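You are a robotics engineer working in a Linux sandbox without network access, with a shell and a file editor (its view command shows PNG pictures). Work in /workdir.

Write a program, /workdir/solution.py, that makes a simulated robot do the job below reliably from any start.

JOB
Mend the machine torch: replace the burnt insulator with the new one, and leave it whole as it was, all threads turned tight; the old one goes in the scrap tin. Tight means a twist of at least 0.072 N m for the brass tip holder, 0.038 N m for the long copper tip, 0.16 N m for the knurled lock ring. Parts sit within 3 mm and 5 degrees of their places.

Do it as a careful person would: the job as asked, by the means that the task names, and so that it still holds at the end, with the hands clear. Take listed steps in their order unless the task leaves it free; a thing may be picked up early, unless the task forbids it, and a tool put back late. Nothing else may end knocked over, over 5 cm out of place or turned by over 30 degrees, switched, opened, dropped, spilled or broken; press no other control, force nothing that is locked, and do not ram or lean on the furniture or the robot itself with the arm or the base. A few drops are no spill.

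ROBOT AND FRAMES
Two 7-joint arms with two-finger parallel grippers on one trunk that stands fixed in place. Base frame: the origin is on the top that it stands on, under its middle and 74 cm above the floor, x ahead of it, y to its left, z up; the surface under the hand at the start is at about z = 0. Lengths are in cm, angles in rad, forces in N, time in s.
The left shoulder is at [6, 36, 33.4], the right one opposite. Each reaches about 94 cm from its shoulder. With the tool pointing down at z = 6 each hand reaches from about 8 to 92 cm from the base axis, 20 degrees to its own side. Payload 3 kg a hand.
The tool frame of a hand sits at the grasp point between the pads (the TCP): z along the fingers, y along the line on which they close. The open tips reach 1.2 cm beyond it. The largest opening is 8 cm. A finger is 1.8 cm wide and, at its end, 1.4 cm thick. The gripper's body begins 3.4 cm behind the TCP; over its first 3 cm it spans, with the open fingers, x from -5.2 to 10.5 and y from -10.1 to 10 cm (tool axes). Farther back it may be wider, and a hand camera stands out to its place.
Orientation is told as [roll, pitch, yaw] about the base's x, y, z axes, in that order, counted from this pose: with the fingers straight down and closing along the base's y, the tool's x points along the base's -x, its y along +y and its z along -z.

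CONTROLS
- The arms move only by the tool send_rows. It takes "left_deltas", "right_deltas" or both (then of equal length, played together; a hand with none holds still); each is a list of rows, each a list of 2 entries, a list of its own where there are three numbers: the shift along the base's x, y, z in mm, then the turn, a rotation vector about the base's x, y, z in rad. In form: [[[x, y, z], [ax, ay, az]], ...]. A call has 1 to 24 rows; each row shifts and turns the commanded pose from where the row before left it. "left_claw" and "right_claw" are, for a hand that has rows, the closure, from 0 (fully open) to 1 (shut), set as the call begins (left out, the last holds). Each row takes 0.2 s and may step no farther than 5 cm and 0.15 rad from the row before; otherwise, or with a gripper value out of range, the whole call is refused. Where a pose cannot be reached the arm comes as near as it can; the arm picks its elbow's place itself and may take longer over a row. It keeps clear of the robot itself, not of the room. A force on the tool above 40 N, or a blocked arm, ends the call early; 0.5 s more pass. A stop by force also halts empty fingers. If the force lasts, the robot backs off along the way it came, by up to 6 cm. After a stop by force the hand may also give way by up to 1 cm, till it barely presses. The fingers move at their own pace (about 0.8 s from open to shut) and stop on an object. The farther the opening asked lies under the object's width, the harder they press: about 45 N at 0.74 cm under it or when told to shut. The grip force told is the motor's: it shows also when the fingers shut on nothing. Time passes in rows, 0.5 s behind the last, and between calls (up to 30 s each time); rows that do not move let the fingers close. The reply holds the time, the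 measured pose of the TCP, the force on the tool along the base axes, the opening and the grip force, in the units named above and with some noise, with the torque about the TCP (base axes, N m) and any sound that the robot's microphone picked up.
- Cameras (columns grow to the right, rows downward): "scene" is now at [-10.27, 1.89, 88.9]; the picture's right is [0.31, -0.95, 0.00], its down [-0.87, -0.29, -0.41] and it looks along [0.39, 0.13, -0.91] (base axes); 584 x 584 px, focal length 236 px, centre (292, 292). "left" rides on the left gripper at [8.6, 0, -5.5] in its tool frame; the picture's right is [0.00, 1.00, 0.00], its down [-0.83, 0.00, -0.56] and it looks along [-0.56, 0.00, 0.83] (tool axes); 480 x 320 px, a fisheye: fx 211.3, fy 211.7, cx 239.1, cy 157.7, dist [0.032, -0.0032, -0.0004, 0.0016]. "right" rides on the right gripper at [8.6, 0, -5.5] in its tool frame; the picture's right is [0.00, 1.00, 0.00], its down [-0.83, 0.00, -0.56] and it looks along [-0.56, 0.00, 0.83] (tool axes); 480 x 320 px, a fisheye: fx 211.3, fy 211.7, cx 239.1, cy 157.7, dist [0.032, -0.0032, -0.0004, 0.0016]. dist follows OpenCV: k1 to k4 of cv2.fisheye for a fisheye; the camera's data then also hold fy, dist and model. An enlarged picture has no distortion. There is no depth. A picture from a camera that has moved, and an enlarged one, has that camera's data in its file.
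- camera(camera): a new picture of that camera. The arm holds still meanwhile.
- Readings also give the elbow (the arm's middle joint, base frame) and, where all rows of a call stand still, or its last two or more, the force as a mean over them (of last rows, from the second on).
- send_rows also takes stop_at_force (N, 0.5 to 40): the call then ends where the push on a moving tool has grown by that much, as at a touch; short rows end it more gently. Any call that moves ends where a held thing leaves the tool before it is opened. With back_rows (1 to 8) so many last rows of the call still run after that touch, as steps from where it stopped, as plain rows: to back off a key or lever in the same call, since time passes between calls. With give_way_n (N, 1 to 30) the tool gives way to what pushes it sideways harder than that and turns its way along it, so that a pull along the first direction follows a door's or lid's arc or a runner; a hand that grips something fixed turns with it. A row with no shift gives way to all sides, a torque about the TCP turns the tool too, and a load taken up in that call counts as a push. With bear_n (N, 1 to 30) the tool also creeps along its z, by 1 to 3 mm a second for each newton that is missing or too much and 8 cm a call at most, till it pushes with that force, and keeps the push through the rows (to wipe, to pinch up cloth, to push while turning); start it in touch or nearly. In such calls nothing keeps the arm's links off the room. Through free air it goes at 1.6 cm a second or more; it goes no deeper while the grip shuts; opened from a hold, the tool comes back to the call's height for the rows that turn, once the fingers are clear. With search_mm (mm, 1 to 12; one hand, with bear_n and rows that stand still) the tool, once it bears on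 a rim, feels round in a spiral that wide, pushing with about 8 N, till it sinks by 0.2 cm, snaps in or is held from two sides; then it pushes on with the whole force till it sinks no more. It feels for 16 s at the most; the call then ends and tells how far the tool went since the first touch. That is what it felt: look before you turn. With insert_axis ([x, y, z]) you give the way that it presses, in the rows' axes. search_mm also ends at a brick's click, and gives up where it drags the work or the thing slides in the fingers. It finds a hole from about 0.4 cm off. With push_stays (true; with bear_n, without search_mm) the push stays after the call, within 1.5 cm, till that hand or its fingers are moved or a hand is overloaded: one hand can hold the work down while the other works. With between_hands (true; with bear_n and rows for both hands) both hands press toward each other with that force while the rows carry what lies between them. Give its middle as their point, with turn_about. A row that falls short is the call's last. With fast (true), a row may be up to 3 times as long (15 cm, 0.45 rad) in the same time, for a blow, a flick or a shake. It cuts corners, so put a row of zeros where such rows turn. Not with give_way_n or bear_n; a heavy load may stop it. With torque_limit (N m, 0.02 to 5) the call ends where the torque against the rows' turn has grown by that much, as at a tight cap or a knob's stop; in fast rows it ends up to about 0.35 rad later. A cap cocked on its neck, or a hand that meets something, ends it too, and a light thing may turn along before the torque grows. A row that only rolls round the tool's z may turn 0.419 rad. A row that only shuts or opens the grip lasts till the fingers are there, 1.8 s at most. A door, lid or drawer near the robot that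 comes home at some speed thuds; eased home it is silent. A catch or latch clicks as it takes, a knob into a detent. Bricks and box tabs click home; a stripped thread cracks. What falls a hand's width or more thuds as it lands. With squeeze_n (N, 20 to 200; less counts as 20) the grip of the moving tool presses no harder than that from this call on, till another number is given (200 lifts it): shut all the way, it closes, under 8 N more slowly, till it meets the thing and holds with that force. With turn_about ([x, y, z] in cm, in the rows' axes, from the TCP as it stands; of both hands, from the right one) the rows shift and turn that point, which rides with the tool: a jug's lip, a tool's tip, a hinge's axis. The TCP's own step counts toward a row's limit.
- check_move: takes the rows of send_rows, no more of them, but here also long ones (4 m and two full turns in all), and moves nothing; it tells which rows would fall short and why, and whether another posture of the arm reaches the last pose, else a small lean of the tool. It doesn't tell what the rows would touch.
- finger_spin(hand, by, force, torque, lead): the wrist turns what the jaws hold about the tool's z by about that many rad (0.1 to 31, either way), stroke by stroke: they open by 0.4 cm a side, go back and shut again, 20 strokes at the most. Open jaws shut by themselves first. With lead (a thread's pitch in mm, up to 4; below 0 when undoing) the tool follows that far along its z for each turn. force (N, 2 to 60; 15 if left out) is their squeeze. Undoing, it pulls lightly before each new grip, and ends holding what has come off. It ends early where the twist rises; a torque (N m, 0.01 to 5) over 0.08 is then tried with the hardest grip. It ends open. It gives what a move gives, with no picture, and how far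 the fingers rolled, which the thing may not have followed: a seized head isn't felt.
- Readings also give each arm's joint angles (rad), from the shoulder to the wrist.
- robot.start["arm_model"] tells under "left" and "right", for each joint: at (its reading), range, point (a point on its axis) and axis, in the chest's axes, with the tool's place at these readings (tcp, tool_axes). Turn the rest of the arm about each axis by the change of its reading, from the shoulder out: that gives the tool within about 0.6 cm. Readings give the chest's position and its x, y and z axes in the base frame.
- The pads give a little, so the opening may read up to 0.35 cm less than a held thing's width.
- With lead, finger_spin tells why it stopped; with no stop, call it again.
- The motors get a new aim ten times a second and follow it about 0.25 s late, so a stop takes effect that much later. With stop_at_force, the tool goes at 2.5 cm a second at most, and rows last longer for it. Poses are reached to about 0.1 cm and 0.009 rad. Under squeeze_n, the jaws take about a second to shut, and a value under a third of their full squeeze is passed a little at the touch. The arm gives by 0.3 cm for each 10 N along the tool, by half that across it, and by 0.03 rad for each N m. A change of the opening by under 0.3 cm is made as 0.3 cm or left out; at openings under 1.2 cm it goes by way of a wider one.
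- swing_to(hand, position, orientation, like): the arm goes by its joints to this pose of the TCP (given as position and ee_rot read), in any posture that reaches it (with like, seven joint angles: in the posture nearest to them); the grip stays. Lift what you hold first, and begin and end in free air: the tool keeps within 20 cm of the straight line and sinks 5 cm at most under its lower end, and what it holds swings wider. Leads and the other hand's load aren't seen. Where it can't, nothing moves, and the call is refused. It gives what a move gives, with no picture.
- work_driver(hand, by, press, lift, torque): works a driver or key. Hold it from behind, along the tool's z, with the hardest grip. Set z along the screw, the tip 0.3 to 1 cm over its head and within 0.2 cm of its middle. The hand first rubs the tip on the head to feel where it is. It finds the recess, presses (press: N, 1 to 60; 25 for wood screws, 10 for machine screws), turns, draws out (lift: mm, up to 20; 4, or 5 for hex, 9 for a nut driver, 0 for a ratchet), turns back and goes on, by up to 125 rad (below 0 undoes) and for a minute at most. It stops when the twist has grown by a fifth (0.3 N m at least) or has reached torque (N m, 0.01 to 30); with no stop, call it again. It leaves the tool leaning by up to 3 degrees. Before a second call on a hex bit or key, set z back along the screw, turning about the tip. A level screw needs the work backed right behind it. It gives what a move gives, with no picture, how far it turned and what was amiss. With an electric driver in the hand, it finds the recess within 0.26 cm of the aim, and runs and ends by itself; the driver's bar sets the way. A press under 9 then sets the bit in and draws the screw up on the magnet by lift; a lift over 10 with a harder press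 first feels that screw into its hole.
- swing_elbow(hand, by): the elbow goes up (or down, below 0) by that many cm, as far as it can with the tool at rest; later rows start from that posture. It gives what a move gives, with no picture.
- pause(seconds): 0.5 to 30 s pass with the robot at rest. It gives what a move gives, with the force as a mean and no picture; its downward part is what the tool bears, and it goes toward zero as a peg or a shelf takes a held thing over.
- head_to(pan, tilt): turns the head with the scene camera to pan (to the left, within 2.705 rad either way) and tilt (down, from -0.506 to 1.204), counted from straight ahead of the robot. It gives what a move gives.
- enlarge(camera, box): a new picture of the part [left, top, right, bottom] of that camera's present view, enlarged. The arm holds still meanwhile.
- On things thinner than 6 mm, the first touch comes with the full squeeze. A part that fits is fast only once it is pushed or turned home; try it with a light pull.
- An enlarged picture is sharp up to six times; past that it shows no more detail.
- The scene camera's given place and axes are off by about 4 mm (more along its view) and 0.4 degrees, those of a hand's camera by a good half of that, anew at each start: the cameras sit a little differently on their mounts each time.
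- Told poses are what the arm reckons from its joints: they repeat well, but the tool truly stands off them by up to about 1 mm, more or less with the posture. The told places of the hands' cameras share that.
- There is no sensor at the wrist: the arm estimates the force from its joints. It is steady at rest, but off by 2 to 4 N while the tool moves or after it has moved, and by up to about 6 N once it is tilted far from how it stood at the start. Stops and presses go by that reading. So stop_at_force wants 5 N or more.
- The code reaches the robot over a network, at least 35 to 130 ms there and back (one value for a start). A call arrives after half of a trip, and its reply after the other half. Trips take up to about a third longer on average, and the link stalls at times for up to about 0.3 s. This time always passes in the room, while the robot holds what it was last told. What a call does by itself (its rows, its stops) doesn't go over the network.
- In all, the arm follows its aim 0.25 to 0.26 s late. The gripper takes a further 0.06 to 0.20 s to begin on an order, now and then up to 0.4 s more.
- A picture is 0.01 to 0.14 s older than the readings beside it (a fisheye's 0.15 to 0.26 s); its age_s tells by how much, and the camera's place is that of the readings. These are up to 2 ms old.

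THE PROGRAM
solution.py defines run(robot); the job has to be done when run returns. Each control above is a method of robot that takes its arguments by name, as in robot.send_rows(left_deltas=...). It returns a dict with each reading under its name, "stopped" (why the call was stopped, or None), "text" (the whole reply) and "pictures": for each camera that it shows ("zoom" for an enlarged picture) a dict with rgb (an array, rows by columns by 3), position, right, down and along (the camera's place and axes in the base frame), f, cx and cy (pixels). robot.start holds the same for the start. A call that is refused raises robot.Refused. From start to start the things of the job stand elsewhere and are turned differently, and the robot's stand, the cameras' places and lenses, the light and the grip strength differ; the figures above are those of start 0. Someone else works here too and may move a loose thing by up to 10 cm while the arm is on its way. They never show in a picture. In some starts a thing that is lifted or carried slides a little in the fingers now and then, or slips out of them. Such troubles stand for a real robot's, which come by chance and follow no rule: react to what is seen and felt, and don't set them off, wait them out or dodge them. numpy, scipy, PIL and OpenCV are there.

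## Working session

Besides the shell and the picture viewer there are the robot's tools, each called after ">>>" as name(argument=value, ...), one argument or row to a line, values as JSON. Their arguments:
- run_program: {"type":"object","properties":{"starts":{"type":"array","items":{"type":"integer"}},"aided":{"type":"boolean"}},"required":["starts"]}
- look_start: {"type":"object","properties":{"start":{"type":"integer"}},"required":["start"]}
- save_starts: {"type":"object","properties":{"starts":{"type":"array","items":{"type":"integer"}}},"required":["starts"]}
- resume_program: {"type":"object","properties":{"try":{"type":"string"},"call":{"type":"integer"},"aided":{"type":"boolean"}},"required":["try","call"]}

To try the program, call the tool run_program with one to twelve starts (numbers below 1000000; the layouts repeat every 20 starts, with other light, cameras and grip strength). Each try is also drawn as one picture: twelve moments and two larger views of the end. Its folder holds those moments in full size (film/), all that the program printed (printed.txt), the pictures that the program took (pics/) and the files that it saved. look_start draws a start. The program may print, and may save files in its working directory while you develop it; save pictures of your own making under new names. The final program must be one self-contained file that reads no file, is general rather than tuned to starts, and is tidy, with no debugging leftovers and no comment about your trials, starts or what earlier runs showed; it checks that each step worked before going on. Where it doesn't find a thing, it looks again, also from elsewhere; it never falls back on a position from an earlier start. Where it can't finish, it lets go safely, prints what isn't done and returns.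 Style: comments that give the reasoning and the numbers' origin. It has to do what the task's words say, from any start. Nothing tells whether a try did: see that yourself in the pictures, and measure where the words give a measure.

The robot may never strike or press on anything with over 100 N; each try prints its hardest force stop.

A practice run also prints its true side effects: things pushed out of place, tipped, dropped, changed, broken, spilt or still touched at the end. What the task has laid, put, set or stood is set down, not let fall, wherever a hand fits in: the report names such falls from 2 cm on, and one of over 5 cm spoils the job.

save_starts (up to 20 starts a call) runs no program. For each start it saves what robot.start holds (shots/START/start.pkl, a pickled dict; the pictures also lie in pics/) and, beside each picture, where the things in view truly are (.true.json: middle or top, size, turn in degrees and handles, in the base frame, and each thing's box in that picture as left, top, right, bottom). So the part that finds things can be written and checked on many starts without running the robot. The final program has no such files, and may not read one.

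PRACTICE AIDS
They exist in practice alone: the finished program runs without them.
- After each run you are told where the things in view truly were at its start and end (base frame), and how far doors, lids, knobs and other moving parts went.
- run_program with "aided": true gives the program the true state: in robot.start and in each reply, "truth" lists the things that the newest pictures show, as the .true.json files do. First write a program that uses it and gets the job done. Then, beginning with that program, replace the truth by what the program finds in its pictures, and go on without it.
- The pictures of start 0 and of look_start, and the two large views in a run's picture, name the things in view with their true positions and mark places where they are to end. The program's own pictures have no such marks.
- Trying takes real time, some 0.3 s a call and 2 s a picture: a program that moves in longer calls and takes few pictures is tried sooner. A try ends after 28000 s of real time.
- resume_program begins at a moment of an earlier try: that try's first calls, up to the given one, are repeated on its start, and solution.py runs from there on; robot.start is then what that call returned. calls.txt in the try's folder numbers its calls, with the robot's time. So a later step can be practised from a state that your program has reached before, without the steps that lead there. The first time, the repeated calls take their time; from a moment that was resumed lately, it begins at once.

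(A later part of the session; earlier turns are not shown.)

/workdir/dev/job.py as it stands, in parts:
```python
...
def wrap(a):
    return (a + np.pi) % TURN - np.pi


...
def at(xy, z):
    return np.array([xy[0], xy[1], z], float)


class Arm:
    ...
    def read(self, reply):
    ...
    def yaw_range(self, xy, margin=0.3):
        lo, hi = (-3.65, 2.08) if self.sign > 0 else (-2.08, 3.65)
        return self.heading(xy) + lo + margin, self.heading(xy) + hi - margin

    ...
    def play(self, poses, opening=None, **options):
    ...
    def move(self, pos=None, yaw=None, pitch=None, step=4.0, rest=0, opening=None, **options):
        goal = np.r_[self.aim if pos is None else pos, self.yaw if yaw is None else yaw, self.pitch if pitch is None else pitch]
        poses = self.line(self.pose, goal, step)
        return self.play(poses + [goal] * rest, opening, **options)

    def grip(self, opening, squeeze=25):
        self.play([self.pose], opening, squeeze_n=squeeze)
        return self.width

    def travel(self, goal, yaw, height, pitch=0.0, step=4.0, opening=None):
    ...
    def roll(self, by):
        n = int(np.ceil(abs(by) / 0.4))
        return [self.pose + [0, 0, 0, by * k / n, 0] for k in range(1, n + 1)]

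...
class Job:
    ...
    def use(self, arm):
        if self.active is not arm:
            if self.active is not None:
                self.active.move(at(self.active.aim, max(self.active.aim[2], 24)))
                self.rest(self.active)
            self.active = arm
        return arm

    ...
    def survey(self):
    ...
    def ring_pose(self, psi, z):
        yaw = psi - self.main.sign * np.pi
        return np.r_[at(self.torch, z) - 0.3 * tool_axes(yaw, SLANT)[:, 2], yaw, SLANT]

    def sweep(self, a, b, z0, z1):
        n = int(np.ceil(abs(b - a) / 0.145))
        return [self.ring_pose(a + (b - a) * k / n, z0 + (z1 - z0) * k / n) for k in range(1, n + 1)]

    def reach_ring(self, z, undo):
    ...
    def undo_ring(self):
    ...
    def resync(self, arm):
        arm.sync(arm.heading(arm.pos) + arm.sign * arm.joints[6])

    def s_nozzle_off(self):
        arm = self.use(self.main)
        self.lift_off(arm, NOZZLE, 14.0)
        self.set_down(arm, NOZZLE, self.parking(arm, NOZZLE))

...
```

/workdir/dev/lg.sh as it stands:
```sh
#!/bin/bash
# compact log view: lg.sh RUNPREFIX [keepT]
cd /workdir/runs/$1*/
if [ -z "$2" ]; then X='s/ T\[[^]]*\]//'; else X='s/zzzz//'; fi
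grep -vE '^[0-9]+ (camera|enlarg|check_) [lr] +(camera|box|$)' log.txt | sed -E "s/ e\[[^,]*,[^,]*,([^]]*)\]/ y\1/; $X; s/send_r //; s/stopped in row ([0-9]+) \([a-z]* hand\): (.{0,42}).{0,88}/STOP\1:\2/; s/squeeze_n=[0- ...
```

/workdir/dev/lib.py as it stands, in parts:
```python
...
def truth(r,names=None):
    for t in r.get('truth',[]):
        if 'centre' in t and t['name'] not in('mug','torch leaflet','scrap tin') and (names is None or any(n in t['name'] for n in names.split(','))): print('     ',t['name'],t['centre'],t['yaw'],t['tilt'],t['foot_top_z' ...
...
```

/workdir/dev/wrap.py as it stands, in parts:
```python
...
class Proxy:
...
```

```bash
cd /workdir && sed -i 's#^cd /workdir/runs/\$1\*/#cd /workdir/runs/$1 2>/dev/null || cd /workdir/runs/$1*/#' dev/lg.sh && dev/lg.sh 016_start1 T | sed -n '/STEP do_holder/,$p' | cut -c1-200
```

```text
# STEP do_holder
# yaw -2.19 room 3.1
156 l t362.2 p[30.88,2.99,12.41] y-2.187 F[1.2,-1.5,0.5] T[0.19,0.15,0.15] w3.21 g0.0 
159 l t363.7 p[30.91,2.99,6.92] y-2.189 F[0.4,0.2,0.4] T[-0.07,0.04,0.05] w3.21 g0.1 
161 l t365.5 p[30.94,3.08,1.47] y-2.189 F[-0.4,-1.2,0.8] T[0.1,-0.14,0.11] w3.21 g0.1 
162 l t367.3 p[30.95,3.08,1.49] y-2.189 F[-0.6,-1.3,0.9] T[0.09,-0.14,0.1] w1.59 g19.5 hol[31.0,3.1,1.1] y144 t0
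163 l t372.8 p[31.85,-11.22,13.16] y0.368 F[1.0,0.7,0.3] T[-0.19,0.05,0.03] w1.59 g19.5 hol[31.9,-11.2,12.8] y-69 t0
164 l t374.2 p[31.95,-11.96,12.79] y0.506 F[0.4,-1.5,1.4] T[0.15,0.0,-0.01] w1.59 g19.8 hol[32.0,-11.9,12.4] y-61 t0
# offset [0.05 0.06] hold 1.49
166 l t375.4 p[31.86,-12.01,12.77] y0.506 F[0.7,-1.3,1.2] T[0.13,-0.02,0.02] w1.59 g19.6 hol[31.9,-12.0,12.4] y-61 t0
167 l t376.7 p[31.96,-12.02,11.6] y0.506 F[2.1,1.4,4.3] T[0.03,-0.01,0.06] w1.59 g19.8 stop_at_force=14 hol[32.0,-12.0,11.2] y-61 t0
168 l t379.5 p[31.99,-12.03,11.53] y2.597 F[4.0,0.1,1.4] T[0.14,-0.01,0.05] w1.59 g19.6 hol[32.0,-12.0,11.1] y59 t0
169 l t380.6 p[31.91,-12.08,11.5] y2.597 F[1.5,-0.5,1.8] T[0.06,0.18,-0.01] w2.89 g0.0 
170 l t381.6 p[31.99,-11.97,11.55] y2.599 F[1.1,-0.9,1.0] T[0.08,0.04,-0.02] w2.89 g0.0 
171 l t384.4 p[32.0,-11.96,11.62] y0.515 F[2.1,0.0,-0.3] T[0.01,0.04,-0.11] w2.89 g0.0 
172 l t386.1 p[32.0,-12.01,11.58] y0.511 F[2.7,0.2,0.1] T[0.0,0.2,-0.06] w1.59 g19.8 
173 l t389.6 p[31.95,-12.01,11.5] y2.599 F[1.8,-1.1,0.2] T[-0.08,0.07,0.06] w1.59 g19.7 hol[32.0,-12.0,11.0] y179 t0
174 l t391.4 p[31.91,-11.97,11.57] y2.599 F[1.1,-0.8,0.9] T[0.13,0.08,0.0] w2.89 g0.1 
175 l t392.3 p[31.94,-11.97,11.45] y2.599 F[1.5,-1.1,0.9] T[0.09,0.13,0.12] w2.89 g0.0 
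176 l t395.1 p[31.98,-11.96,11.47] y0.516 F[1.3,0.0,0.0] T[0.06,0.07,0.03] w2.89 g0.0 
177 l t396.7 p[31.98,-12.0,11.48] y0.504 F[2.8,-3.3,0.4] T[0.06,0.13,0.0] w1.59 g20.2 
178 l t399.6 p[31.98,-12.0,11.41] y2.6 F[2.5,-5.6,-0.2] T[0.0,0.12,0.05] w1.59 g20.1 hol[32.0,-12.0,10.9] y-61 t0
179 l t401.0 p[31.98,-12.0,11.4] y2.6 F[1.0,-0.3,-0.3] T[0.02,0.12,0.04] w2.89 g0.1 
180 l t401.9 p[31.97,-11.94,11.4] y2.6 F[2.0,-1.5,0.0] T[0.16,0.16,-0.01] w2.89 g0.0 
181 l t404.8 p[31.92,-11.94,11.4] y0.51 F[2.2,-1.3,0.1] T[0.2,0.26,0.01] w2.89 g0.1 
182 l t406.4 p[31.96,-12.03,11.41] y0.504 F[3.3,-3.2,0.5] T[0.05,0.13,0.12] w1.59 g19.8 
183 l t409.2 p[32.0,-12.02,11.33] y2.593 F[3.4,-4.6,1.7] T[0.06,-0.03,0.0] w1.59 g19.8 hol[32.0,-12.0,10.9] y59 t0
184 l t410.7 p[32.0,-12.02,11.33] y2.592 F[0.7,-0.8,1.8] T[0.08,-0.01,0.0] w2.89 g0.1 
185 l t411.5 p[31.97,-11.92,11.34] y2.6 F[1.3,-1.0,2.4] T[0.12,0.05,-0.04] w2.89 g0.1 
186 l t414.4 p[32.01,-11.93,11.38] y0.515 F[1.3,0.2,0.7] T[-0.03,0.16,-0.05] w2.89 g0.2 
187 l t416.0 p[32.02,-12.0,11.36] y0.51 F[3.6,-3.0,0.5] T[-0.1,0.24,-0.03] w1.59 g19.9 
188 l t418.9 p[31.96,-12.01,11.28] y2.595 F[2.1,-1.4,0.1] T[0.22,0.27,-0.01] w1.59 g19.5 hol[32.0,-12.0,10.8] y179 t0
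189 l t419.9 p[31.96,-12.01,11.28] y2.597 F[1.7,-0.6,0.1] T[0.14,0.28,0.03] w2.89 g0.1 
190 l t420.7 p[31.96,-12.01,11.28] y2.597 F[1.7,-0.6,0.1] T[0.16,0.27,0.01] w2.89 g0.1 
191 l t423.6 p[31.98,-11.98,11.22] y0.515 F[2.1,1.0,-0.6] T[-0.09,0.15,0.02] w2.89 g0.1 
192 l t425.2 p[31.99,-12.01,11.22] y0.511 F[3.3,-1.9,0.0] T[-0.04,0.12,0.02] w1.59 g20.3 
193 l t428.1 p[31.95,-12.0,11.13] y2.604 F[2.7,-1.4,0.1] T[0.11,0.08,0.11] w1.59 g19.6 hol[32.0,-12.0,10.7] y-61 t0
194 l t429.1 p[31.95,-12.0,11.28] y2.602 F[2.4,0.0,-0.5] T[0.05,0.18,0.07] w2.89 g0.1 
195 l t429.9 p[31.96,-12.02,11.14] y2.602 F[2.9,-0.7,0.4] T[0.12,0.21,0.02] w2.89 g0.1 
196 l t432.8 p[31.97,-11.94,11.1] y0.518 F[1.6,-0.3,-0.9] T[0.08,0.09,0.0] w2.89 g0.1 
197 l t434.4 p[31.99,-12.03,11.13] y0.511 F[2.9,-2.9,-1.0] T[-0.02,0.07,-0.03] w1.59 g20.3 
198 l t437.2 p[31.86,-11.93,11.2] y2.593 F[-0.8,0.0,0.3] T[0.12,0.0,-0.18] w1.81 g20.6 new[32.0,-12.0,7.5] y30 t0 hol[32.0,-12.0,10.7] y-86 t0
199 l t438.3 p[31.99,-11.97,11.2] y2.602 F[1.6,1.0,0.0] T[-0.06,0.08,-0.03] w2.92 g0.0 
200 l t439.1 p[31.97,-11.99,11.08] y2.602 F[0.8,0.6,0.1] T[-0.03,0.02,0.1] w2.92 g0.0 
201 l t442.0 p[31.93,-11.97,11.09] y0.513 F[1.5,-1.0,-0.6] T[0.07,0.17,0.03] w2.92 g0.1 
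202 finger l t454.4 p[32.05,-12.02,11.12] y-0.098 F[0.1,-0.8,-1.3] T[-0.01,0.05,-0.02] w2.89 g0.0 by=4 force=20 torque=0.13 fingers rolled: 0.384|strokes: 2|stopped: the twist at the wrist rose to the
203 l t455.4 p[31.98,-12.01,13.19] y-0.098 F[2.0,-0.7,0.2] T[0.14,0.23,-0.08] w2.59 g0.1 
204 finger l t467.2 p[31.98,-12.0,13.28] y-0.246 F[0.7,0.9,1.1] T[-0.08,-0.06,0.0] w1.59 g0.1 by=2 force=20 torque=0.07 fingers rolled: 0.035|strokes: 2|stopped: the twist at the wrist rose to the tor
205 l t468.6 p[31.99,-11.97,17.0] y-0.246 F[2.2,-0.5,-0.4] T[0.06,0.1,0.0] w3.0 g0.0 
# STEP s_nozzle_on
# yaw -0.25 room 5.1
206 l t470.6 p[17.01,-12.02,16.81] y-0.246 F[1.3,0.4,0.9] T[-0.02,0.13,0.06] w4.29 g0.1 
209 l t472.2 p[17.02,-12.04,11.31] y-0.246 F[1.0,-0.2,2.8] T[-0.01,0.14,0.09] w4.29 g0.0 
211 l t473.9 p[17.04,-12.05,5.92] y-0.246 F[0.0,0.3,1.7] T[-0.03,-0.15,0.03] w4.29 g0.1 
212 l t475.8 p[17.05,-12.05,5.92] y-0.246 F[0.0,0.5,1.6] T[-0.01,-0.14,0.08] w2.57 g19.8 
213 l t479.6 p[32.02,-12.02,21.57] y-1.072 F[-0.5,-1.1,0.6] T[0.14,-0.1,0.04] w2.57 g20.1 noz[32.0,-12.0,20.1] y-137 t0 ring[32.0,-12.0,15.6] y-28 t0
# offset [-0.02 0.02] hold 5.87
215 l t480.8 p[32.01,-12.01,21.58] y-1.072 F[-0.5,-1.1,0.7] T[0.13,-0.11,0.04] w2.57 g19.9 noz[32.0,-11.9,20.1] y-137 t0
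216 l t485.6 p[32.04,-12.09,11.31] y-1.072 F[1.9,1.1,4.6] T[-0.19,0.17,0.16] w2.57 g19.4 stop_at_force=14 noz[32.0,-12.0,9.8] y-137 t0 ring[32.0,-12.0,6.3] y-28 t0
217 l t487.1 p[32.04,-12.09,11.31] y-1.072 F[1.6,-0.1,2.2] T[-0.16,0.18,0.16] w4.16 g0.2 
218 l t488.1 p[32.0,-12.01,18.01] y-1.072 F[0.5,-1.2,-1.7] T[0.09,-0.03,-0.14] w4.16 g0.2 
# STEP do_ring
220 l t489.5 p[32.01,-12.03,17.99] y-1.072 F[0.5,-1.1,-1.9] T[0.09,-0.03,-0.14] w4.97 g0.1 
221 l t491.6 p[32.01,-12.24,18.23] y-1.506 F[2.4,-0.4,-0.7] T[0.24,0.17,0.15] w4.97 g0.0 
222 check_ l every row is in reach 
# psi [-27. 93.]
223 l t497.0 p[32.0,-12.28,6.44] y-1.51 F[1.9,-0.1,-0.3] T[0.04,0.13,0.24] w4.97 g0.1 stop_at_force=15 
224 l t501.4 p[31.75,-11.91,6.42] y2.672 F[0.6,-1.0,2.7] T[0.06,-0.04,0.12] w3.86 g19.8 ring[32.0,-12.0,6.2] y-148 t0
225 l t505.9 p[31.94,-12.28,6.43] y-1.512 F[0.9,-0.9,-0.1] T[0.1,0.17,-0.05] w4.86 g0.0 
226 l t510.3 p[31.75,-11.89,6.38] y2.674 F[0.6,-1.7,3.7] T[-0.04,-0.09,0.05] w3.83 g19.1 ring[32.0,-12.0,6.2] y92 t0
227 l t514.4 p[31.97,-12.32,6.4] y-1.51 F[1.5,-1.0,-0.6] T[0.11,0.19,0.17] w4.83 g0.1 
228 l t518.8 p[31.74,-11.88,6.34] y2.672 F[0.1,0.7,3.4] T[0.03,-0.17,-0.09] w3.7 g19.1 ring[32.0,-12.0,6.1] y-28 t0
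229 l t523.3 p[32.04,-12.23,6.36] y-1.515 F[0.8,0.0,0.8] T[-0.08,0.07,0.08] w4.81 g0.1 
230 l t527.7 p[31.79,-11.92,6.28] y2.676 F[1.7,-1.7,3.7] T[0.1,-0.11,0.02] w3.86 g18.2 ring[32.0,-12.0,6.1] y-148 t0
231 l t531.8 p[32.02,-12.27,6.26] y-1.506 F[0.8,-1.0,-0.2] T[0.06,0.08,0.1] w4.86 g0.1 
232 l t536.2 p[31.75,-11.9,6.21] y2.681 F[0.2,0.1,2.3] T[-0.23,-0.15,0.05] w3.83 g18.6 ring[32.0,-12.0,6.0] y92 t0
233 l t540.7 p[32.02,-12.32,6.26] y-1.506 F[0.9,-2.3,-0.3] T[0.28,0.15,0.06] w4.83 g0.1 
234 l t545.1 p[31.7,-11.87,6.22] y2.675 F[-0.2,-2.0,3.4] T[-0.01,-0.09,0.09] w3.7 g19.2 ring[32.0,-12.0,6.0] y-28 t0
235 l t550.0 p[32.04,-12.3,6.22] y-1.506 F[2.2,-1.8,-1.1] T[0.13,0.11,0.17] w4.81 g0.1 
236 l t554.4 p[31.72,-11.89,6.17] y2.67 F[-0.7,-0.9,4.4] T[0.13,-0.19,0.11] w3.83 g18.7 ring[32.0,-12.0,5.9] y-148 t0
237 l t559.3 p[31.97,-12.26,6.17] y-1.506 F[-0.6,-0.1,0.2] T[-0.08,-0.02,-0.06] w4.83 g0.1 
238 l t563.8 p[31.76,-11.89,6.12] y2.677 F[0.4,-1.2,3.8] T[-0.04,-0.14,0.12] w3.83 g17.2 ring[32.0,-12.0,5.9] y92 t0
239 l t568.6 p[31.98,-12.26,6.11] y-1.51 F[2.1,-1.6,-1.0] T[0.13,0.12,0.08] w4.83 g0.1 
240 l t573.1 p[31.77,-11.91,6.05] y2.674 F[-0.3,-1.2,5.2] T[0.07,-0.14,0.04] w3.7 g19.8 ring[32.0,-12.0,5.8] y-28 t0
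241 l t578.0 p[31.97,-12.27,6.02] y-1.506 F[1.4,-0.8,-0.6] T[0.15,0.12,0.12] w4.81 g0.0 
242 l t582.5 p[31.74,-11.9,5.98] y2.67 F[-1.0,-0.3,5.5] T[0.13,-0.17,0.16] w3.86 g18.6 ring[32.0,-12.0,5.8] y-148 t0
243 l t587.4 p[31.95,-12.26,6.03] y-1.513 F[2.1,-2.0,0.9] T[-0.04,0.28,0.06] w4.86 g0.0 
244 l t591.8 p[31.77,-11.92,5.96] y2.672 F[4.1,-2.0,4.3] T[0.11,0.19,-0.07] w3.83 g20.2 ring[32.0,-12.0,5.7] y92 t0
245 l t596.6 p[31.99,-12.28,5.92] y-1.508 F[0.9,-1.7,-0.5] T[0.11,0.14,0.14] w4.83 g0.1 ring[32.0,-12.0,5.7] y91 t0
246 l t601.5 p[31.74,-11.89,5.85] y2.679 F[0.0,-0.7,4.6] T[0.13,-0.13,0.01] w3.7 g19.3 ring[32.0,-12.0,5.7] y-28 t0
247 l t606.4 p[32.0,-12.24,5.92] y-1.512 F[1.1,-2.1,-0.7] T[0.15,0.07,0.1] w4.81 g0.1 
248 l t611.0 p[31.76,-11.9,5.83] y2.672 F[1.5,-0.7,4.0] T[0.03,0.07,-0.1] w3.86 g18.7 ring[32.0,-12.0,5.6] y-148 t0
249 l t616.0 p[32.03,-12.31,5.87] y-1.513 F[1.4,-1.6,-0.3] T[0.17,0.18,0.14] w4.86 g0.0 
250 l t620.5 p[31.74,-11.89,5.8] y2.677 F[-0.5,-2.6,4.8] T[0.1,-0.08,0.19] w3.83 g18.0 ring[32.0,-12.0,5.6] y93 t0
251 l t625.4 p[31.94,-12.29,5.8] y-1.503 F[1.8,-0.1,0.7] T[-0.04,0.12,0.12] w4.83 g0.0 ring[32.0,-12.0,5.6] y92 t0
252 l t629.8 p[31.74,-11.87,5.71] y2.677 F[-0.6,-1.7,5.0] T[-0.07,-0.1,0.13] w3.7 g18.9 ring[32.0,-12.0,5.5] y-28 t0
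253 l t634.6 p[32.0,-12.31,5.71] y-1.508 F[-0.3,-0.7,-0.3] T[0.07,0.08,-0.05] w4.81 g0.0 
254 l t639.1 p[31.72,-11.9,5.66] y2.671 F[0.1,-3.4,3.7] T[0.1,-0.21,0.25] w3.86 g19.0 torque_limit=0.4 ring[32.0,-12.0,5.5] y-147 t0
255 l t644.0 p[32.03,-12.33,5.69] y-1.515 F[2.2,-1.5,-0.4] T[0.17,0.18,0.1] w4.83 g0.0 ring[32.0,-12.0,5.5] y-148 t0
256 l t648.2 p[31.68,-11.89,5.64] y2.674 F[-0.2,-2.3,7.1] T[0.17,-0.01,0.04] w3.83 g18.7 torque_limit=0.4 ring[32.0,-12.0,5.4] y92 t0
257 l t653.3 p[32.01,-12.32,5.67] y-1.506 F[0.0,-3.3,-1.1] T[0.18,0.07,-0.03] w4.83 g0.1 
258 l t657.8 p[31.73,-11.88,5.58] y2.686 F[-1.3,-3.0,3.7] T[-0.07,-0.16,0.41] w3.7 g19.2 torque_limit=0.4 ring[32.0,-12.0,5.4] y-26 t0
259 l t662.7 p[32.01,-12.31,5.67] y-1.51 F[1.7,-1.2,-0.9] T[0.22,0.18,0.14] w4.78 g0.0 
260 l t664.9 p[31.91,-12.29,5.58] y-1.871 F[-0.7,-3.2,1.7] T[0.06,0.09,0.11] w3.83 g18.5 torque_limit=0.4 STOP5:the torque grew by the amount asked; the c
261 l t666.2 p[31.9,-12.29,5.58] y-1.869 F[-0.2,-3.4,0.4] T[0.05,0.1,0.1] w3.83 g18.3 
262 l t667.2 p[31.91,-12.28,5.57] y-1.869 F[0.2,-1.6,0.4] T[0.06,0.11,0.12] w4.83 g0.2 
263 l t668.4 p[31.9,-12.28,5.57] y-1.869 F[0.2,-1.6,0.5] T[0.04,0.1,0.13] w4.83 g0.0 
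264 l t669.3 p[31.9,-12.28,5.57] y-1.869 F[0.1,-1.6,0.4] T[0.05,0.1,0.11] w4.83 g0.0 
265 l t671.7 p[31.92,-12.17,18.21] y-1.506 F[1.3,-0.2,-0.6] T[0.13,0.14,0.01] w4.83 g0.0 
266 l t673.8 p[31.93,-11.97,18.02] y-1.068 F[0.8,-1.0,0.6] T[0.01,0.01,0.01] w4.83 g0.1 
# STEP finish
268 l t679.1 p[43.96,43.02,37.99] y0.004 F[-0.7,-2.4,0.4] T[0.14,-0.16,-0.01] w4.83 g0.0 
```

```bash
cd /workdir && cat runs/016_start1/printed.txt | head -30; grep -E '^(258|259|260|261|262|263|267) ' runs/016_start1/log.txt | cut -c1-420; dev/lg.sh 016_start1 T | sed -n '/STEP undo_ring/,/STEP s_nozzle_off/p' | cut -c1-170 | (head -12; echo ...; tail -14)
```

```text
258 send_r l t657.8 p[31.73,-11.88,5.58] e[0.003,0.873,2.686] F[-1.3,-3.0,3.7] T[-0.07,-0.16,0.41] w3.7 g19.2 squeeze_n=20 torque_limit=0.4  ring[32.0,-12.0,5.4] y-26 t0
259 send_r l t662.7 p[32.01,-12.31,5.67] e[0.005,0.871,-1.51] F[1.7,-1.2,-0.9] T[0.22,0.18,0.14] w4.78 g0.0   
260 send_r l t664.9 p[31.91,-12.29,5.58] e[-0.002,0.871,-1.871] F[-0.7,-3.2,1.7] T[0.06,0.09,0.11] w3.83 g18.5 squeeze_n=20 torque_limit=0.4 stopped in row 5 (left hand): the torque grew by the amount asked; the commanded pose is now the measured one ring[32.0,-12.0,5.4] y-24 t0
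261 send_r l t666.2 p[31.9,-12.29,5.58] e[-0.002,0.871,-1.869] F[-0.2,-3.4,0.4] T[0.05,0.1,0.1] w3.83 g18.3   
262 send_r l t667.2 p[31.91,-12.28,5.57] e[-0.002,0.871,-1.869] F[0.2,-1.6,0.4] T[0.06,0.11,0.12] w4.83 g0.2 squeeze_n=25  
263 send_r l t668.4 p[31.9,-12.28,5.57] e[-0.002,0.871,-1.869] F[0.2,-1.6,0.5] T[0.04,0.1,0.13] w4.83 g0.0   
267 enlarg l camera=left box=[185, 90, 295, 200]  
# STEP undo_ring
14 l t25.3 p[31.97,-12.03,18.01] y-1.075 F[1.7,0.2,0.9] T[0.05,0.22,-0.02] w5.0 g0.0 
15 l t27.3 p[32.06,-12.18,18.26] y-1.515 F[1.1,-0.3,1.5] T[-0.03,0.03,0.14] w5.0 g0.0 
16 check_ l every row is in reach 
# psi [-27. 93.]
17 l t33.2 p[32.01,-12.24,5.56] y-1.513 F[2.2,-2.2,0.1] T[0.26,0.17,0.27] w5.0 g0.2 stop_at_force=15 
18 l t36.9 p[31.75,-11.9,5.63] y2.672 F[-1.9,-0.1,-2.0] T[-0.05,-0.28,0.01] w5.0 g0.1 
19 l t41.3 p[31.98,-12.21,5.65] y-1.518 F[1.8,1.6,-1.2] T[-0.01,0.42,0.12] w3.7 g18.9 ring[32.0,-12.0,5.4] y21 t0
20 l t45.4 p[31.77,-11.93,5.63] y2.679 F[-1.8,-0.6,0.4] T[0.15,-0.06,0.1] w4.78 g0.1 
21 l t49.6 p[32.0,-12.24,5.68] y-1.508 F[2.4,0.9,-1.5] T[0.13,0.18,0.0] w3.83 g19.0 ring[32.0,-12.0,5.5] y141 t0
22 l t53.7 p[31.77,-11.85,5.69] y2.672 F[0.1,-1.3,0.9] T[0.16,0.09,0.03] w4.83 g0.1 
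23 l t57.9 p[31.99,-12.24,5.74] y-1.51 F[0.0,0.6,-0.5] T[-0.08,0.04,-0.03] w3.83 g19.7 ring[32.0,-12.0,5.5] y-99 t0
...
```

```bash
cd /workdir && for s in 4 16; do echo == $s; tail -4 runs/016_start$s/log.txt | cut -c1-420; done; python3 - <<'E'
import pickle
S=pickle.load(open('shots/0/start.pkl','rb'))
print(S.keys()); print(S['arm_model']['left']['range']); print(S['arm_model']['left']['point'])
E
nproc; free -g
```

```text
== 4
108 send_r r t295.4 p[32.02,7.99,13.14] e[0.009,0.0,-2.29] F[-0.8,1.0,-1.1] T[-0.27,-0.11,-0.01] w1.85 g20.4   
109 enlarg r camera=right box=[189, 194, 289, 294]  dif[32.0,8.0,12.5] y-90 t1
# yaw 2.37 room 2.0
110 send_r r t298.5 p[16.01,21.26,13.18] e[0.002,-0.005,2.461] F[0.2,-0.7,0.4] T[0.01,-0.01,-0.04] w1.85 g20.1  right hand out of reach, approached as far as the arm can: row 12 (row 12: the arm would meet the other arm; short by 1.3 cm and 0.087 rad) dif[16.0,21.3,12.6] y-178 t0
== 16
108 send_r l t296.1 p[31.96,-11.96,13.15] e[-0.002,0.0,0.002] F[-0.7,-0.6,-1.1] T[0.11,0.06,-0.07] w1.9 g20.3   
109 enlarg l camera=left box=[189, 194, 289, 294]  dif[32.0,-12.0,12.5] y-90 t0
# yaw -2.52 room 1.7
110 send_r l t301.8 p[17.94,-25.93,10.53] e[0.002,-0.003,-2.515] F[-0.9,0.1,-2.3] T[-0.02,0.05,-0.08] w1.9 g20.0  left hand out of reach, approached as far as the arm can: row 22 (row 22: the arm would meet the robot's body; short by 2.3 cm and 0.0 rad) dif[17.8,-26.0,9.9] y126 t0
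dict_keys(['stopped', 'text', 'time_s', 'left_position', 'left_ee_rot', 'left_contact_force', 'left_torque', 'left_width', 'left_finger_force', 'left_joint angles', 'left_elbow', 'right_position', 'right_ee_rot', 'right_contact_force', 'right_torque', 'right_width', 'right_finger_force', 'right_joint angles', 'right_elbow', 'chest position', 'chest axes', 'head pan, tilt', 'pictures', 'arm_model'])
[[-2.86234, 2.86234], [-1.72788, 1.72788], [-2.86234, 2.86234], [0.10472, 3.03687], [-2.86234, 2.86234], [-0.57596, 3.12414], [-3.64774, 2.07694]]
[[6.0, 36.0, 0.0], [6.0, 36.0, 0.0], [8.19, 35.83, 31.53], [16.35, 34.72, 30.95], [53.67, 29.65, 19.81], [53.67, 29.65, 19.81], [62.38, 28.45, 9.1]]
2
               total        used        free      shared  buff/cache   available
Mem:               3           0           3           0           0           3
Swap:              0           0           0
```

```bash
cd /workdir && cat > solution.py <<'E'
import sys; sys.path.insert(0,'/workdir/dev')
from job import *
from wrap import Proxy
def run(robot):
    robot=Proxy(robot)
    job=Job(robot)
    job.survey()
    arm,a,b=job.reach_ring(5.4,True)
    psi=(a+b)/2
    arm.play(job.sweep(a,psi,5.4,5.4))
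    def steps(d,n,tag):
        nonlocal psi
        out=[]
        for k in range(n):
            psi+=np.radians(d); p=job.ring_pose(psi,5.4)
            arm.play([p]*3)
            y=arm.axes[:,1]; yaw=np.degrees(wrap(np.arctan2(-y[0],y[1])+arm.sign*np.pi))
            out.append(f"{np.degrees(psi):.0f}/{yaw:.1f}:r{robot.truth['ring']['yaw']:.0f},T{arm.torque[2]:.2f},w{arm.width}"+(' SOUND' if 'crack' in arm.reply['text'] else ''))
        print(tag,' '.join(out))
    steps(-3,4,'free fwd')
    arm.grip(0,20); print('grip',robot.truth['ring']['yaw'],arm.torque)
    steps(-3,12,'fwd20')
    arm.grip(4.8); print('open',robot.truth['ring']['yaw'],arm.torque)
    steps(3,2,'free back')
    arm.grip(0,35); print('grip',robot.truth['ring']['yaw'],arm.torque)
    steps(3,20,'back35')
    steps(-3,24,'fwd35')
    arm.grip(4.8); print('open',robot.truth['ring']['yaw'],arm.torque)
    steps(20,2,'free back')
    arm.grip(0,200); print('grip',robot.truth['ring']['yaw'],arm.torque)
    steps(-3,14,'fwd200')
    arm.grip(4.8); print('open',robot.truth['ring']['yaw'],arm.torque)
E
```

```text
(no output)
```

>>> run_program(
  starts=[1],
  aided=true,
)

```text
start 1: the program crashed; ended at 123 s after 86 calls; force stops 0; side effects: none; picture: runs/017_start1/film.png
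truly, at the start (base frame, cm): new insulator middle [40.5, -11.5, 0.5], turned 62.0 degrees; long copper nozzle middle [32.0, -12.0, 9.8], turned -90.0 degrees; long copper tip middle [32.0, -12.0, 12.5], turned -90.0 degrees; knurled lock ring middle [32.0, -12.0, 5.4], turned -90.0 degrees; scrap tin top [44.1, 7.6, 0.4], turned -56.0 degrees; torch leaflet middle [56.8, -24.0, 13.3], turned -96.0 degrees; scrap tin middle [44.1, 7.6, 1.5], turned -56.0 degrees
truly, at the end (base frame, cm): new insulator middle [40.5, -11.5, 0.5], turned 62.0 degrees; long copper nozzle middle [32.0, -12.0, 9.8], turned -90.0 degrees; long copper tip middle [32.0, -12.0, 12.5], turned -90.0 degrees; knurled lock ring middle [32.0, -12.0, 5.4], turned -90.0 degrees; scrap tin top [44.1, 7.6, 0.4], turned -56.0 degrees; scrap tin middle [44.1, 7.6, 1.5], turned -56.0 degrees; torch leaflet middle [56.8, -24.0, 13.3], turned -96.0 degrees
6 0/1.2:r-90,T0.45,w3.86 -3/-1.9:r-90,T0.52,w3.86 -6/-4.6:r-90,T0.62,w3.83 -9/-8.2:r-90,T0.29,w3.81 -12/-11.3:r-90,T0.10,w3.78 -15/-14.3:r-90,T0.05,w3.75
open -90.0 [ 0.08 -0.06  0.12]
free back -12/-11.7:r-90,T0.03,w4.83 -9/-8.5:r-90,T-0.21,w4.83
grip -90.0 [-0.16  0.22 -0.19]
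back35 -6/-6.3:r-88,T-0.38,w3.81 -3/-3.0:r-85,T-0.36,w3.81 0/0.1:r-82,T-0.14,w3.81 3/3.2:r-78,T-0.16,w3.81 6/6.2:r-75,T-0.25,w3.81 9/9.2:r-72,T-0.06,w3.81 12/12.1:r-69,T-0.09,w3.81 15/15.1:r-66,T-0.04,w3.81 18/18.4:r-63,T0.07,w3.81 21/21.2:r-60,T0.03,w3.81 24/24.4:r-57,T0.18,w3.78 27/27.4:r-54,T0.13,w3.81 30/30.6:r-51,T0.08,w3.78 33/33.4:r-48,T0.20,w3.81 36/36.3:r-45,T0.20,w3.78 39/39.5:r-42,T0.09,w3.78 42/42.3:r-39,T0.20,w3.78 45/45.4:r-36,T-0.07,w3.78 48/48.4:r-33,T0.06,w3.78 51/51.6:r-30,T0.09,w3.78
fwd35 48/48.4:r-33,T-0.05,w3.78 45/45.4:r-36,T-0.10,w3.78 42/42.4:r-39,T-0.06,w3.78 39/39.4:r-42,T0.01,w3.78 36/36.4:r-45,T0.13,w3.78 33/33.6:r-47,T-0.01,w3.78 30/30.6:r-50,T0.06,w3.78 27/27.4:r-54,T0.15,w3.78 24/24.7:r-57,T0.02,w3.78 21/21.6:r-60,T0.08,w3.78 18/18.4:r-63,T0.13,w3.78 15/15.4:r-66,T0.16,w3.78 12/12.5:r-69,T0.14,w3.78 9/9.5:r-71,T0.18,w3.78 6/6.7:r-74,T0.20,w3.78 3/3.6:r-77,T0.50,w3.78 0/0.7:r-79,T0.44,w3.78 -3/-2.1:r-82,T0.34,w3.78 -6/-4.9:r-84,T0.33,w3.78 -9/-8.1:r-86,T0.27,w3.75 -12/-11.2:r-89,T0.22,w3.75 -15/-14.3:r-90,T0.24,w3.73 -18/-17.4:r-90,T0.37,w3.67 -21/-19.3:r-90,T0.69,w3.7
open -90.0 [-0.01  0.12 -0.03]
Traceback (most recent call last):
  File "solution.py", line 29, in run
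    steps(20,2,'free back')
    ~~~~~^^^^^^^^^^^^^^^^^^
  File "solution.py", line 16, in steps
    arm.play([p]*3)
    ~~~~~~~~^^^^^^^
  File "/workdir/dev/job.py", line 92, in play
    reply = self.read(self.robot.send_rows(**{self.side + "_deltas": rows, self.side + "_claw": 1 - self.opening / 8}, **options))
                      ~~~~~~~~~~~~~~~~~~~~^^^^^^^^^^^^^^^^^^^^^^^^^^^^^^^^^^^^^^^^^^^^^^^^^^^^^^^^^^^^^^^^^^^^^^^^^^^^^^^^^^^^^^^
  File "/workdir/dev/wrap.py", line 18, in call
    r=getattr(s._r,name)(**kw); s.n+=1
Refused: row 1 steps farther than a row can; nothing moved
```

```bash
cd /workdir && head -4 runs/017_start1/printed.txt
```

```text
free fwd 30/30.7:r-90,T0.15,w5.0 27/27.5:r-90,T0.24,w5.0 24/24.4:r-90,T-0.02,w5.0 21/21.7:r-90,T0.17,w5.0
grip -90.0 [ 0.25 -0.06  0.09]
fwd20 18/18.5:r-90,T0.12,w3.7 15/16.4:r-90,T0.52,w3.7 12/13.4:r-90,T0.62,w3.75 9/10.1:r-90,T0.60,w3.81 6/7.2:r-90,T0.50,w3.83 3/4.3:r-90,T0.66,w3.86 0/1.2:r-90,T0.45,w3.86 -3/-1.9:r-90,T0.52,w3.86 -6/-4.6:r-90,T0.62,w3.83 -9/-8.2:r-90,T0.29,w3.81 -12/-11.3:r-90,T0.10,w3.78 -15/-14.3:r-90,T0.05,w3.75
open -90.0 [ 0.08 -0.06  0.12]
```

```bash
cd /workdir
cat > solution.py <<'E'
import sys; sys.path.insert(0,'/workdir/dev')
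from job import *
from wrap import Proxy
def extra(r): return '|'.join(l[:70] for l in r['text'].split('\n') if l.startswith(('fingers','stopped','sound','heard')) or 'crack' in l)
def run(robot):
    robot=Proxy(robot)
    job=Job(robot)
    job.survey()
    if job.torch[1]<0:
        arm,a,b=job.reach_ring(5.4,False)
        psi=a
        for sq in (30,40,200):
            arm.grip(0,sq); out=[]
            for k in range(8):
                psi-=np.radians(3); arm.play([job.ring_pose(psi,5.4)]*3)
                out.append(f"r{robot.truth['ring']['yaw']:.0f},T{arm.torque[2]:.2f},w{arm.width}"+extra(arm.reply))
            print(sq,' '.join(out)); arm.grip(4.8)
        return
    job.undo_ring(); job.s_nozzle_off()
    arm=job.use(job.main)
    lo,hi=arm.yaw_range(job.torch,0.5); y0=np.round((lo+hi)/2/(np.pi/3))*np.pi/3
    for key,z,w in (('tip',13.25,2.4),('hol',11.1,2.9)):
        arm.travel(at(job.torch,16),y0,16,opening=w); arm.move(at(job.torch,z),step=1.5,rest=1)
        arm.grip(0,22); print(key,'grip',robot.truth[key]['yaw'],arm.width)
        out=[]
        for k in range(10):
            arm.play(arm.roll(0.07)+[arm.pose+[0,0,0,0.07,0]]*2); out.append(f"{robot.truth[key]['yaw']:.0f}/{robot.truth['hol']['yaw']:.0f},T{arm.torque[2]:.2f}")
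        print(' undo',' '.join(out)); arm.grip(w)
        for t in ((0.01,0.02,0.038,0.06,0.08,0.1) if key=='tip' else (0.02,0.04,0.072,0.1,0.14,0.2,0.3,0.45,0.7)):
            r=arm.read(robot.finger_spin(hand=arm.side,by=1.5,force=20,torque=t)); job.resync(arm)
            print(' spin',t,robot.truth[key]['yaw'],robot.truth['hol']['yaw'],extra(r))
    arm.move(at(job.torch,13.25),step=1.5,rest=1,opening=2.6)
    for t in (0.14,0.2,0.3):
        r=arm.read(robot.finger_spin(hand=arm.side,by=1.5,force=20,torque=t)); job.resync(arm)
        print(' tipspin',t,robot.truth['tip']['yaw'],robot.truth['hol']['yaw'],extra(r))
E
```

```text
(no output)
```

>>> run_program(
  starts=[1,4],
  aided=true,
)

```text
start 1: the program ran to its end; ended at 71 s after 47 calls; force stops 0; side effects: none; picture: runs/018_start1/film.png
truly, at the start (base frame, cm): new insulator middle [40.5, -11.5, 0.5], turned 62.0 degrees; long copper nozzle middle [32.0, -12.0, 9.8], turned -90.0 degrees; long copper tip middle [32.0, -12.0, 12.5], turned -90.0 degrees; knurled lock ring middle [32.0, -12.0, 5.4], turned -90.0 degrees; scrap tin top [44.1, 7.6, 0.4], turned -56.0 degrees; torch leaflet middle [56.8, -24.0, 13.3], turned -96.0 degrees; scrap tin middle [44.1, 7.6, 1.5], turned -56.0 degrees
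truly, at the end (base frame, cm): new insulator middle [40.5, -11.5, 0.5], turned 62.0 degrees; long copper nozzle middle [32.0, -12.0, 9.8], turned -90.0 degrees; long copper tip middle [32.0, -12.0, 12.5], turned -90.0 degrees; knurled lock ring middle [32.0, -12.0, 5.4], turned -90.0 degrees; scrap tin top [44.1, 7.6, 0.4], turned -56.0 degrees; scrap tin middle [44.1, 7.6, 1.5], turned -56.0 degrees; torch leaflet middle [56.8, -24.0, 13.3], turned -96.0 degrees
30 r-90,T0.51,w3.7 r-90,T0.75,w3.7 r-90,T1.02,w3.75 r-90,T0.80,w3.78 r-90,T0.80,w3.81 r-90,T0.61,w3.83 r-90,T0.56,w3.83 r-90,T0.45,w3.83
40 r-90,T0.52,w3.81 r-90,T0.46,w3.78 r-90,T0.56,w3.75 r-90,T0.44,w3.73 r-90,T0.46,w3.67 r-90,T0.95,w3.7 r-90,T1.12,w3.73 r-90,T1.02,w3.78
200 r-90,T0.58,w3.81 r-90,T0.77,w3.81 r-90,T0.80,w3.83 r-90,T0.78,w3.83 r-90,T0.42,w3.81 r-90,T0.66,w3.78 r-90,T0.29,w3.75 r-90,T0.28,w3.7

start 4: the program ran to its end; ended at 505 s after 120 calls; force stops 0; side effects: none; picture: runs/018_start4/film.png
truly, at the start (base frame, cm): new insulator middle [16.3, 5.0, 0.5], turned 64.0 degrees; long copper nozzle middle [32.0, 8.0, 9.8], turned -90.0 degrees; long copper tip middle [32.0, 8.0, 12.5], turned -90.0 degrees; knurled lock ring middle [32.0, 8.0, 5.4], turned -90.0 degrees; scrap tin top [26.5, 26.5, 0.4], turned -70.0 degrees; torch leaflet middle [55.2, 3.8, 13.3], turned -93.0 degrees; mug middle [66.0, 56.0, 4.8], turned 50.0 degrees; scrap tin middle [26.5, 26.5, 1.5], turned -70.0 degrees
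truly, at the end (base frame, cm): new insulator middle [16.3, 5.0, 0.5], turned 64.0 degrees; gas diffuser middle [32.0, 8.0, 8.8], turned -92.0 degrees; long copper nozzle middle [32.0, -7.0, 4.4], turned -89.0 degrees; brass tip holder middle [32.0, 8.0, 10.7], turned -109.0 degrees; long copper tip middle [32.0, 8.0, 12.5], turned -109.0 degrees; knurled lock ring middle [32.0, -7.0, 0.9], turned 23.0 degrees; burnt insulator middle [32.0, 8.0, 7.5], turned -91.0 degrees; scrap tin top [26.5, 26.5, 0.4], turned -70.0 degrees; scrap tin middle [26.5, 26.5, 1.5], turned -70.0 degrees; torch leaflet middle [55.2, 3.8, 13.3], turned -93.0 degrees; mug middle [66.0, 56.0, 4.8], turned 50.0 degrees
tip grip -90.0 0.92
 undo -86/-90,T0.11 -82/-90,T0.13 -78/-90,T0.10 -74/-90,T0.09 -70/-90,T0.09 -66/-90,T0.08 -62/-90,T0.03 -58/-90,T0.03 -54/-90,T0.04 -50/-90,T0.07
 spin 0.01 -52.0 -90.0 fingers rolled: 0.035|stopped: the twist at the wrist rose to the torque asked for
 spin 0.02 -82.0 -90.0 fingers rolled: 0.471|stopped: the twist at the wrist rose to the torque asked for
 spin 0.038 -84.0 -90.0 fingers rolled: 0.035|stopped: the twist at the wrist rose to the torque asked for
 spin 0.06 -95.0 -90.0 fingers rolled: 0.035|stopped: the twist at the wrist rose to the torque asked for
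 spin 0.08 -97.0 -90.0 fingers rolled: 0.384|stopped: the twist at the wrist rose to the torque asked for
 spin 0.1 -98.0 -90.0 fingers rolled: 0.524|stopped: the twist at the wrist rose to the torque asked for
hol grip -90.0 1.67
 undo -90/-90,T0.06 -90/-90,T0.07 -90/-90,T0.05 -90/-90,T0.05 -90/-90,T0.04 -90/-90,T0.04 -90/-90,T0.11 -90/-90,T0.06 -90/-90,T0.07 -90/-90,T0.06
 spin 0.02 -90.0 -90.0 fingers rolled: 0.471|stopped: the twist at the wrist rose to the torque asked for
 spin 0.04 -90.0 -90.0 fingers rolled: 0.035|stopped: the twist at the wrist rose to the torque asked for
 spin 0.072 -90.0 -90.0 fingers rolled: 0.035|stopped: the twist at the wrist rose to the torque asked for
 spin 0.1 -90.0 -90.0 fingers rolled: 0.035|stopped: the twist at the wrist rose to the torque asked for
 spin 0.14 -90.0 -90.0 fingers rolled: 0.035|stopped: the twist at the wrist rose to the torque asked for
 spin 0.2 -90.0 -90.0 fingers rolled: 0.035|stopped: the twist at the wrist rose to the torque asked for
 spin 0.3 -90.0 -90.0 fingers rolled: 1.501
 spin 0.45 -90.0 -90.0 fingers rolled: 1.501
 spin 0.7 -90.0 -90.0 fingers rolled: 1.501
 tipspin 0.14 -109.0 -90.0 fingers rolled: 1.501
 tipspin 0.2 -109.0 -90.0 fingers rolled: 1.501
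 tipspin 0.3 -109.0 -90.0 fingers rolled: 1.501
```

```bash
cd /workdir && tail -42 runs/018_start4/log.txt | sed -E 's/ e\[[^,]*,[^,]*,([^]]*)\]/ y\1/; s/ p\[[^]]*\]//; s/ F\[[^]]*\]//; s/T\[[^,]*,[^,]*,/T[/; s/the twist at the wrist rose to the torque asked for/TW/; s/\[32.0,8.0,12.5\]//' | cut -c1-170
```

```text
79 send_r r t232.7 y2.306 T[0.1] w0.92 g19.8   tip y-78 t0
80 send_r r t233.9 y2.377 T[0.09] w0.92 g19.9   tip y-74 t0
81 send_r r t235.1 y2.447 T[0.09] w0.92 g19.6   tip[32.0,8.0,12.6] y-70 t0
82 send_r r t236.3 y2.519 T[0.08] w0.92 g20.4   tip[32.0,8.0,12.6] y-66 t0
83 send_r r t237.5 y2.588 T[0.03] w0.92 g19.6   tip[32.0,8.0,12.6] y-62 t0
84 send_r r t238.7 y2.658 T[0.03] w0.92 g20.6   tip[32.0,8.0,12.6] y-58 t0
85 send_r r t239.9 y2.724 T[0.04] w0.92 g20.4   tip[32.0,8.0,12.6] y-54 t0
86 send_r r t241.1 y2.798 T[0.07] w0.92 g19.9   tip[32.0,8.0,12.6] y-50 t0
87 send_r r t242.1 y2.798 T[0.08] w2.41 g0.0 squeeze_n=25  
88 finger r t253.2 y2.784 T[0.0] w1.62 g0.1 by=1.5 force=20 torque=0.01 fingers rolled: 0.035|strokes: 2|stopped: TW tip[32.0,8.0,12.6] y-52 t0
89 finger r t266.8 y2.276 T[0.02] w1.62 g0.1 by=1.5 force=20 torque=0.02 fingers rolled: 0.471|strokes: 2|stopped: TW tip y-82 t0
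90 finger r t277.2 y2.262 T[0.12] w1.62 g0.0 by=1.5 force=20 torque=0.04 fingers rolled: 0.035|strokes: 2|stopped: TW tip y-84 t0
91 finger r t288.6 y2.093 T[0.08] w1.62 g0.0 by=1.5 force=20 torque=0.06 fingers rolled: 0.035|strokes: 2|stopped: TW tip y-95 t0
92 finger r t301.1 y1.658 T[-0.03] w1.62 g0.0 by=1.5 force=20 torque=0.08 fingers rolled: 0.384|strokes: 2|stopped: TW tip y-97 t0
93 finger r t314.2 y1.096 T[0.05] w1.62 g0.1 by=1.5 force=20 torque=0.1 fingers rolled: 0.524|strokes: 2|stopped: TW tip y-98 t0
94 send_r r t317.0 y2.097 T[0.15] w2.92 g0.0   
95 send_r r t318.6 y2.097 T[0.07] w2.92 g0.0   
96 send_r r t320.5 y2.095 T[0.05] w1.67 g17.8 squeeze_n=22  
97 send_r r t321.7 y2.164 T[0.06] w1.67 g17.8   tip y-94 t0
98 send_r r t322.9 y2.236 T[0.07] w1.67 g17.9   tip y-89 t0
99 send_r r t324.1 y2.304 T[0.05] w1.67 g18.5   tip y-85 t0
100 send_r r t325.3 y2.375 T[0.05] w1.67 g17.0   tip y-81 t0
101 send_r r t326.5 y2.442 T[0.04] w1.67 g18.1   tip y-77 t0
102 send_r r t327.8 y2.512 T[0.04] w1.67 g17.3   tip y-73 t0
103 send_r r t329.0 y2.583 T[0.11] w1.67 g17.9   tip[32.0,8.0,12.6] y-69 t0
104 send_r r t330.2 y2.653 T[0.06] w1.67 g17.4   tip[32.0,8.0,12.6] y-65 t0
105 send_r r t331.4 y2.723 T[0.07] w1.67 g17.5   tip[32.0,8.0,12.6] y-61 t0
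106 send_r r t332.6 y2.796 T[0.06] w1.67 g17.8   tip[32.0,8.0,12.6] y-56 t0
107 send_r r t333.6 y2.794 T[0.06] w2.86 g0.1 squeeze_n=25  
108 finger r t347.0 y2.335 T[0.18] w2.68 g0.1 by=1.5 force=20 torque=0.02 fingers rolled: 0.471|strokes: 2|stopped: TW tip y-76 t0
109 finger r t358.8 y2.166 T[0.07] w2.59 g0.0 by=1.5 force=20 torque=0.04 fingers rolled: 0.035|strokes: 2|stopped: TW tip y-86 t0
110 finger r t370.6 y2.112 T[0.03] w2.59 g0.0 by=1.5 force=20 torque=0.07 fingers rolled: 0.035|strokes: 2|stopped: TW tip y-89 t0
111 finger r t382.5 y2.016 T[-0.05] w2.57 g0.0 by=1.5 force=20 torque=0.1 fingers rolled: 0.035|strokes: 2|stopped: TW tip y-95 t0
112 finger r t394.4 y1.962 T[0.07] w2.59 g0.0 by=1.5 force=20 torque=0.14 fingers rolled: 0.035|strokes: 2|stopped: TW tip y-98 t0
113 finger r t405.9 y1.894 T[0.08] w2.59 g0.1 by=1.5 force=20 torque=0.2 fingers rolled: 0.035|strokes: 2|stopped: TW tip y-102 t0
114 finger r t415.6 y0.392 T[0.05] w2.59 g0.0 by=1.5 force=20 torque=0.3 fingers rolled: 1.501|strokes: 2 tip y-108 t0
115 finger r t424.1 y-1.112 T[0.15] w2.93 g0.0 by=1.5 force=20 torque=0.45 fingers rolled: 1.501|strokes: 2 
116 finger r t450.6 y-0.532 T[0.04] w4.82 g0.0 by=1.5 force=20 torque=0.7 fingers rolled: 1.501|strokes: 2 tip y-109 t0
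117 send_r r t451.9 y-0.532 T[0.04] w2.63 g0.1   
118 finger r t472.8 y0.063 T[0.08] w1.6 g0.1 by=1.5 force=20 torque=0.14 fingers rolled: 1.501|strokes: 2 
119 finger r t486.9 y-0.393 T[0.1] w1.6 g0.1 by=1.5 force=20 torque=0.2 fingers rolled: 1.501|strokes: 2 
120 finger r t505.2 y0.197 T[0.13] w1.6 g0.0 by=1.5 force=20 torque=0.3 fingers rolled: 1.501|strokes: 2 
```

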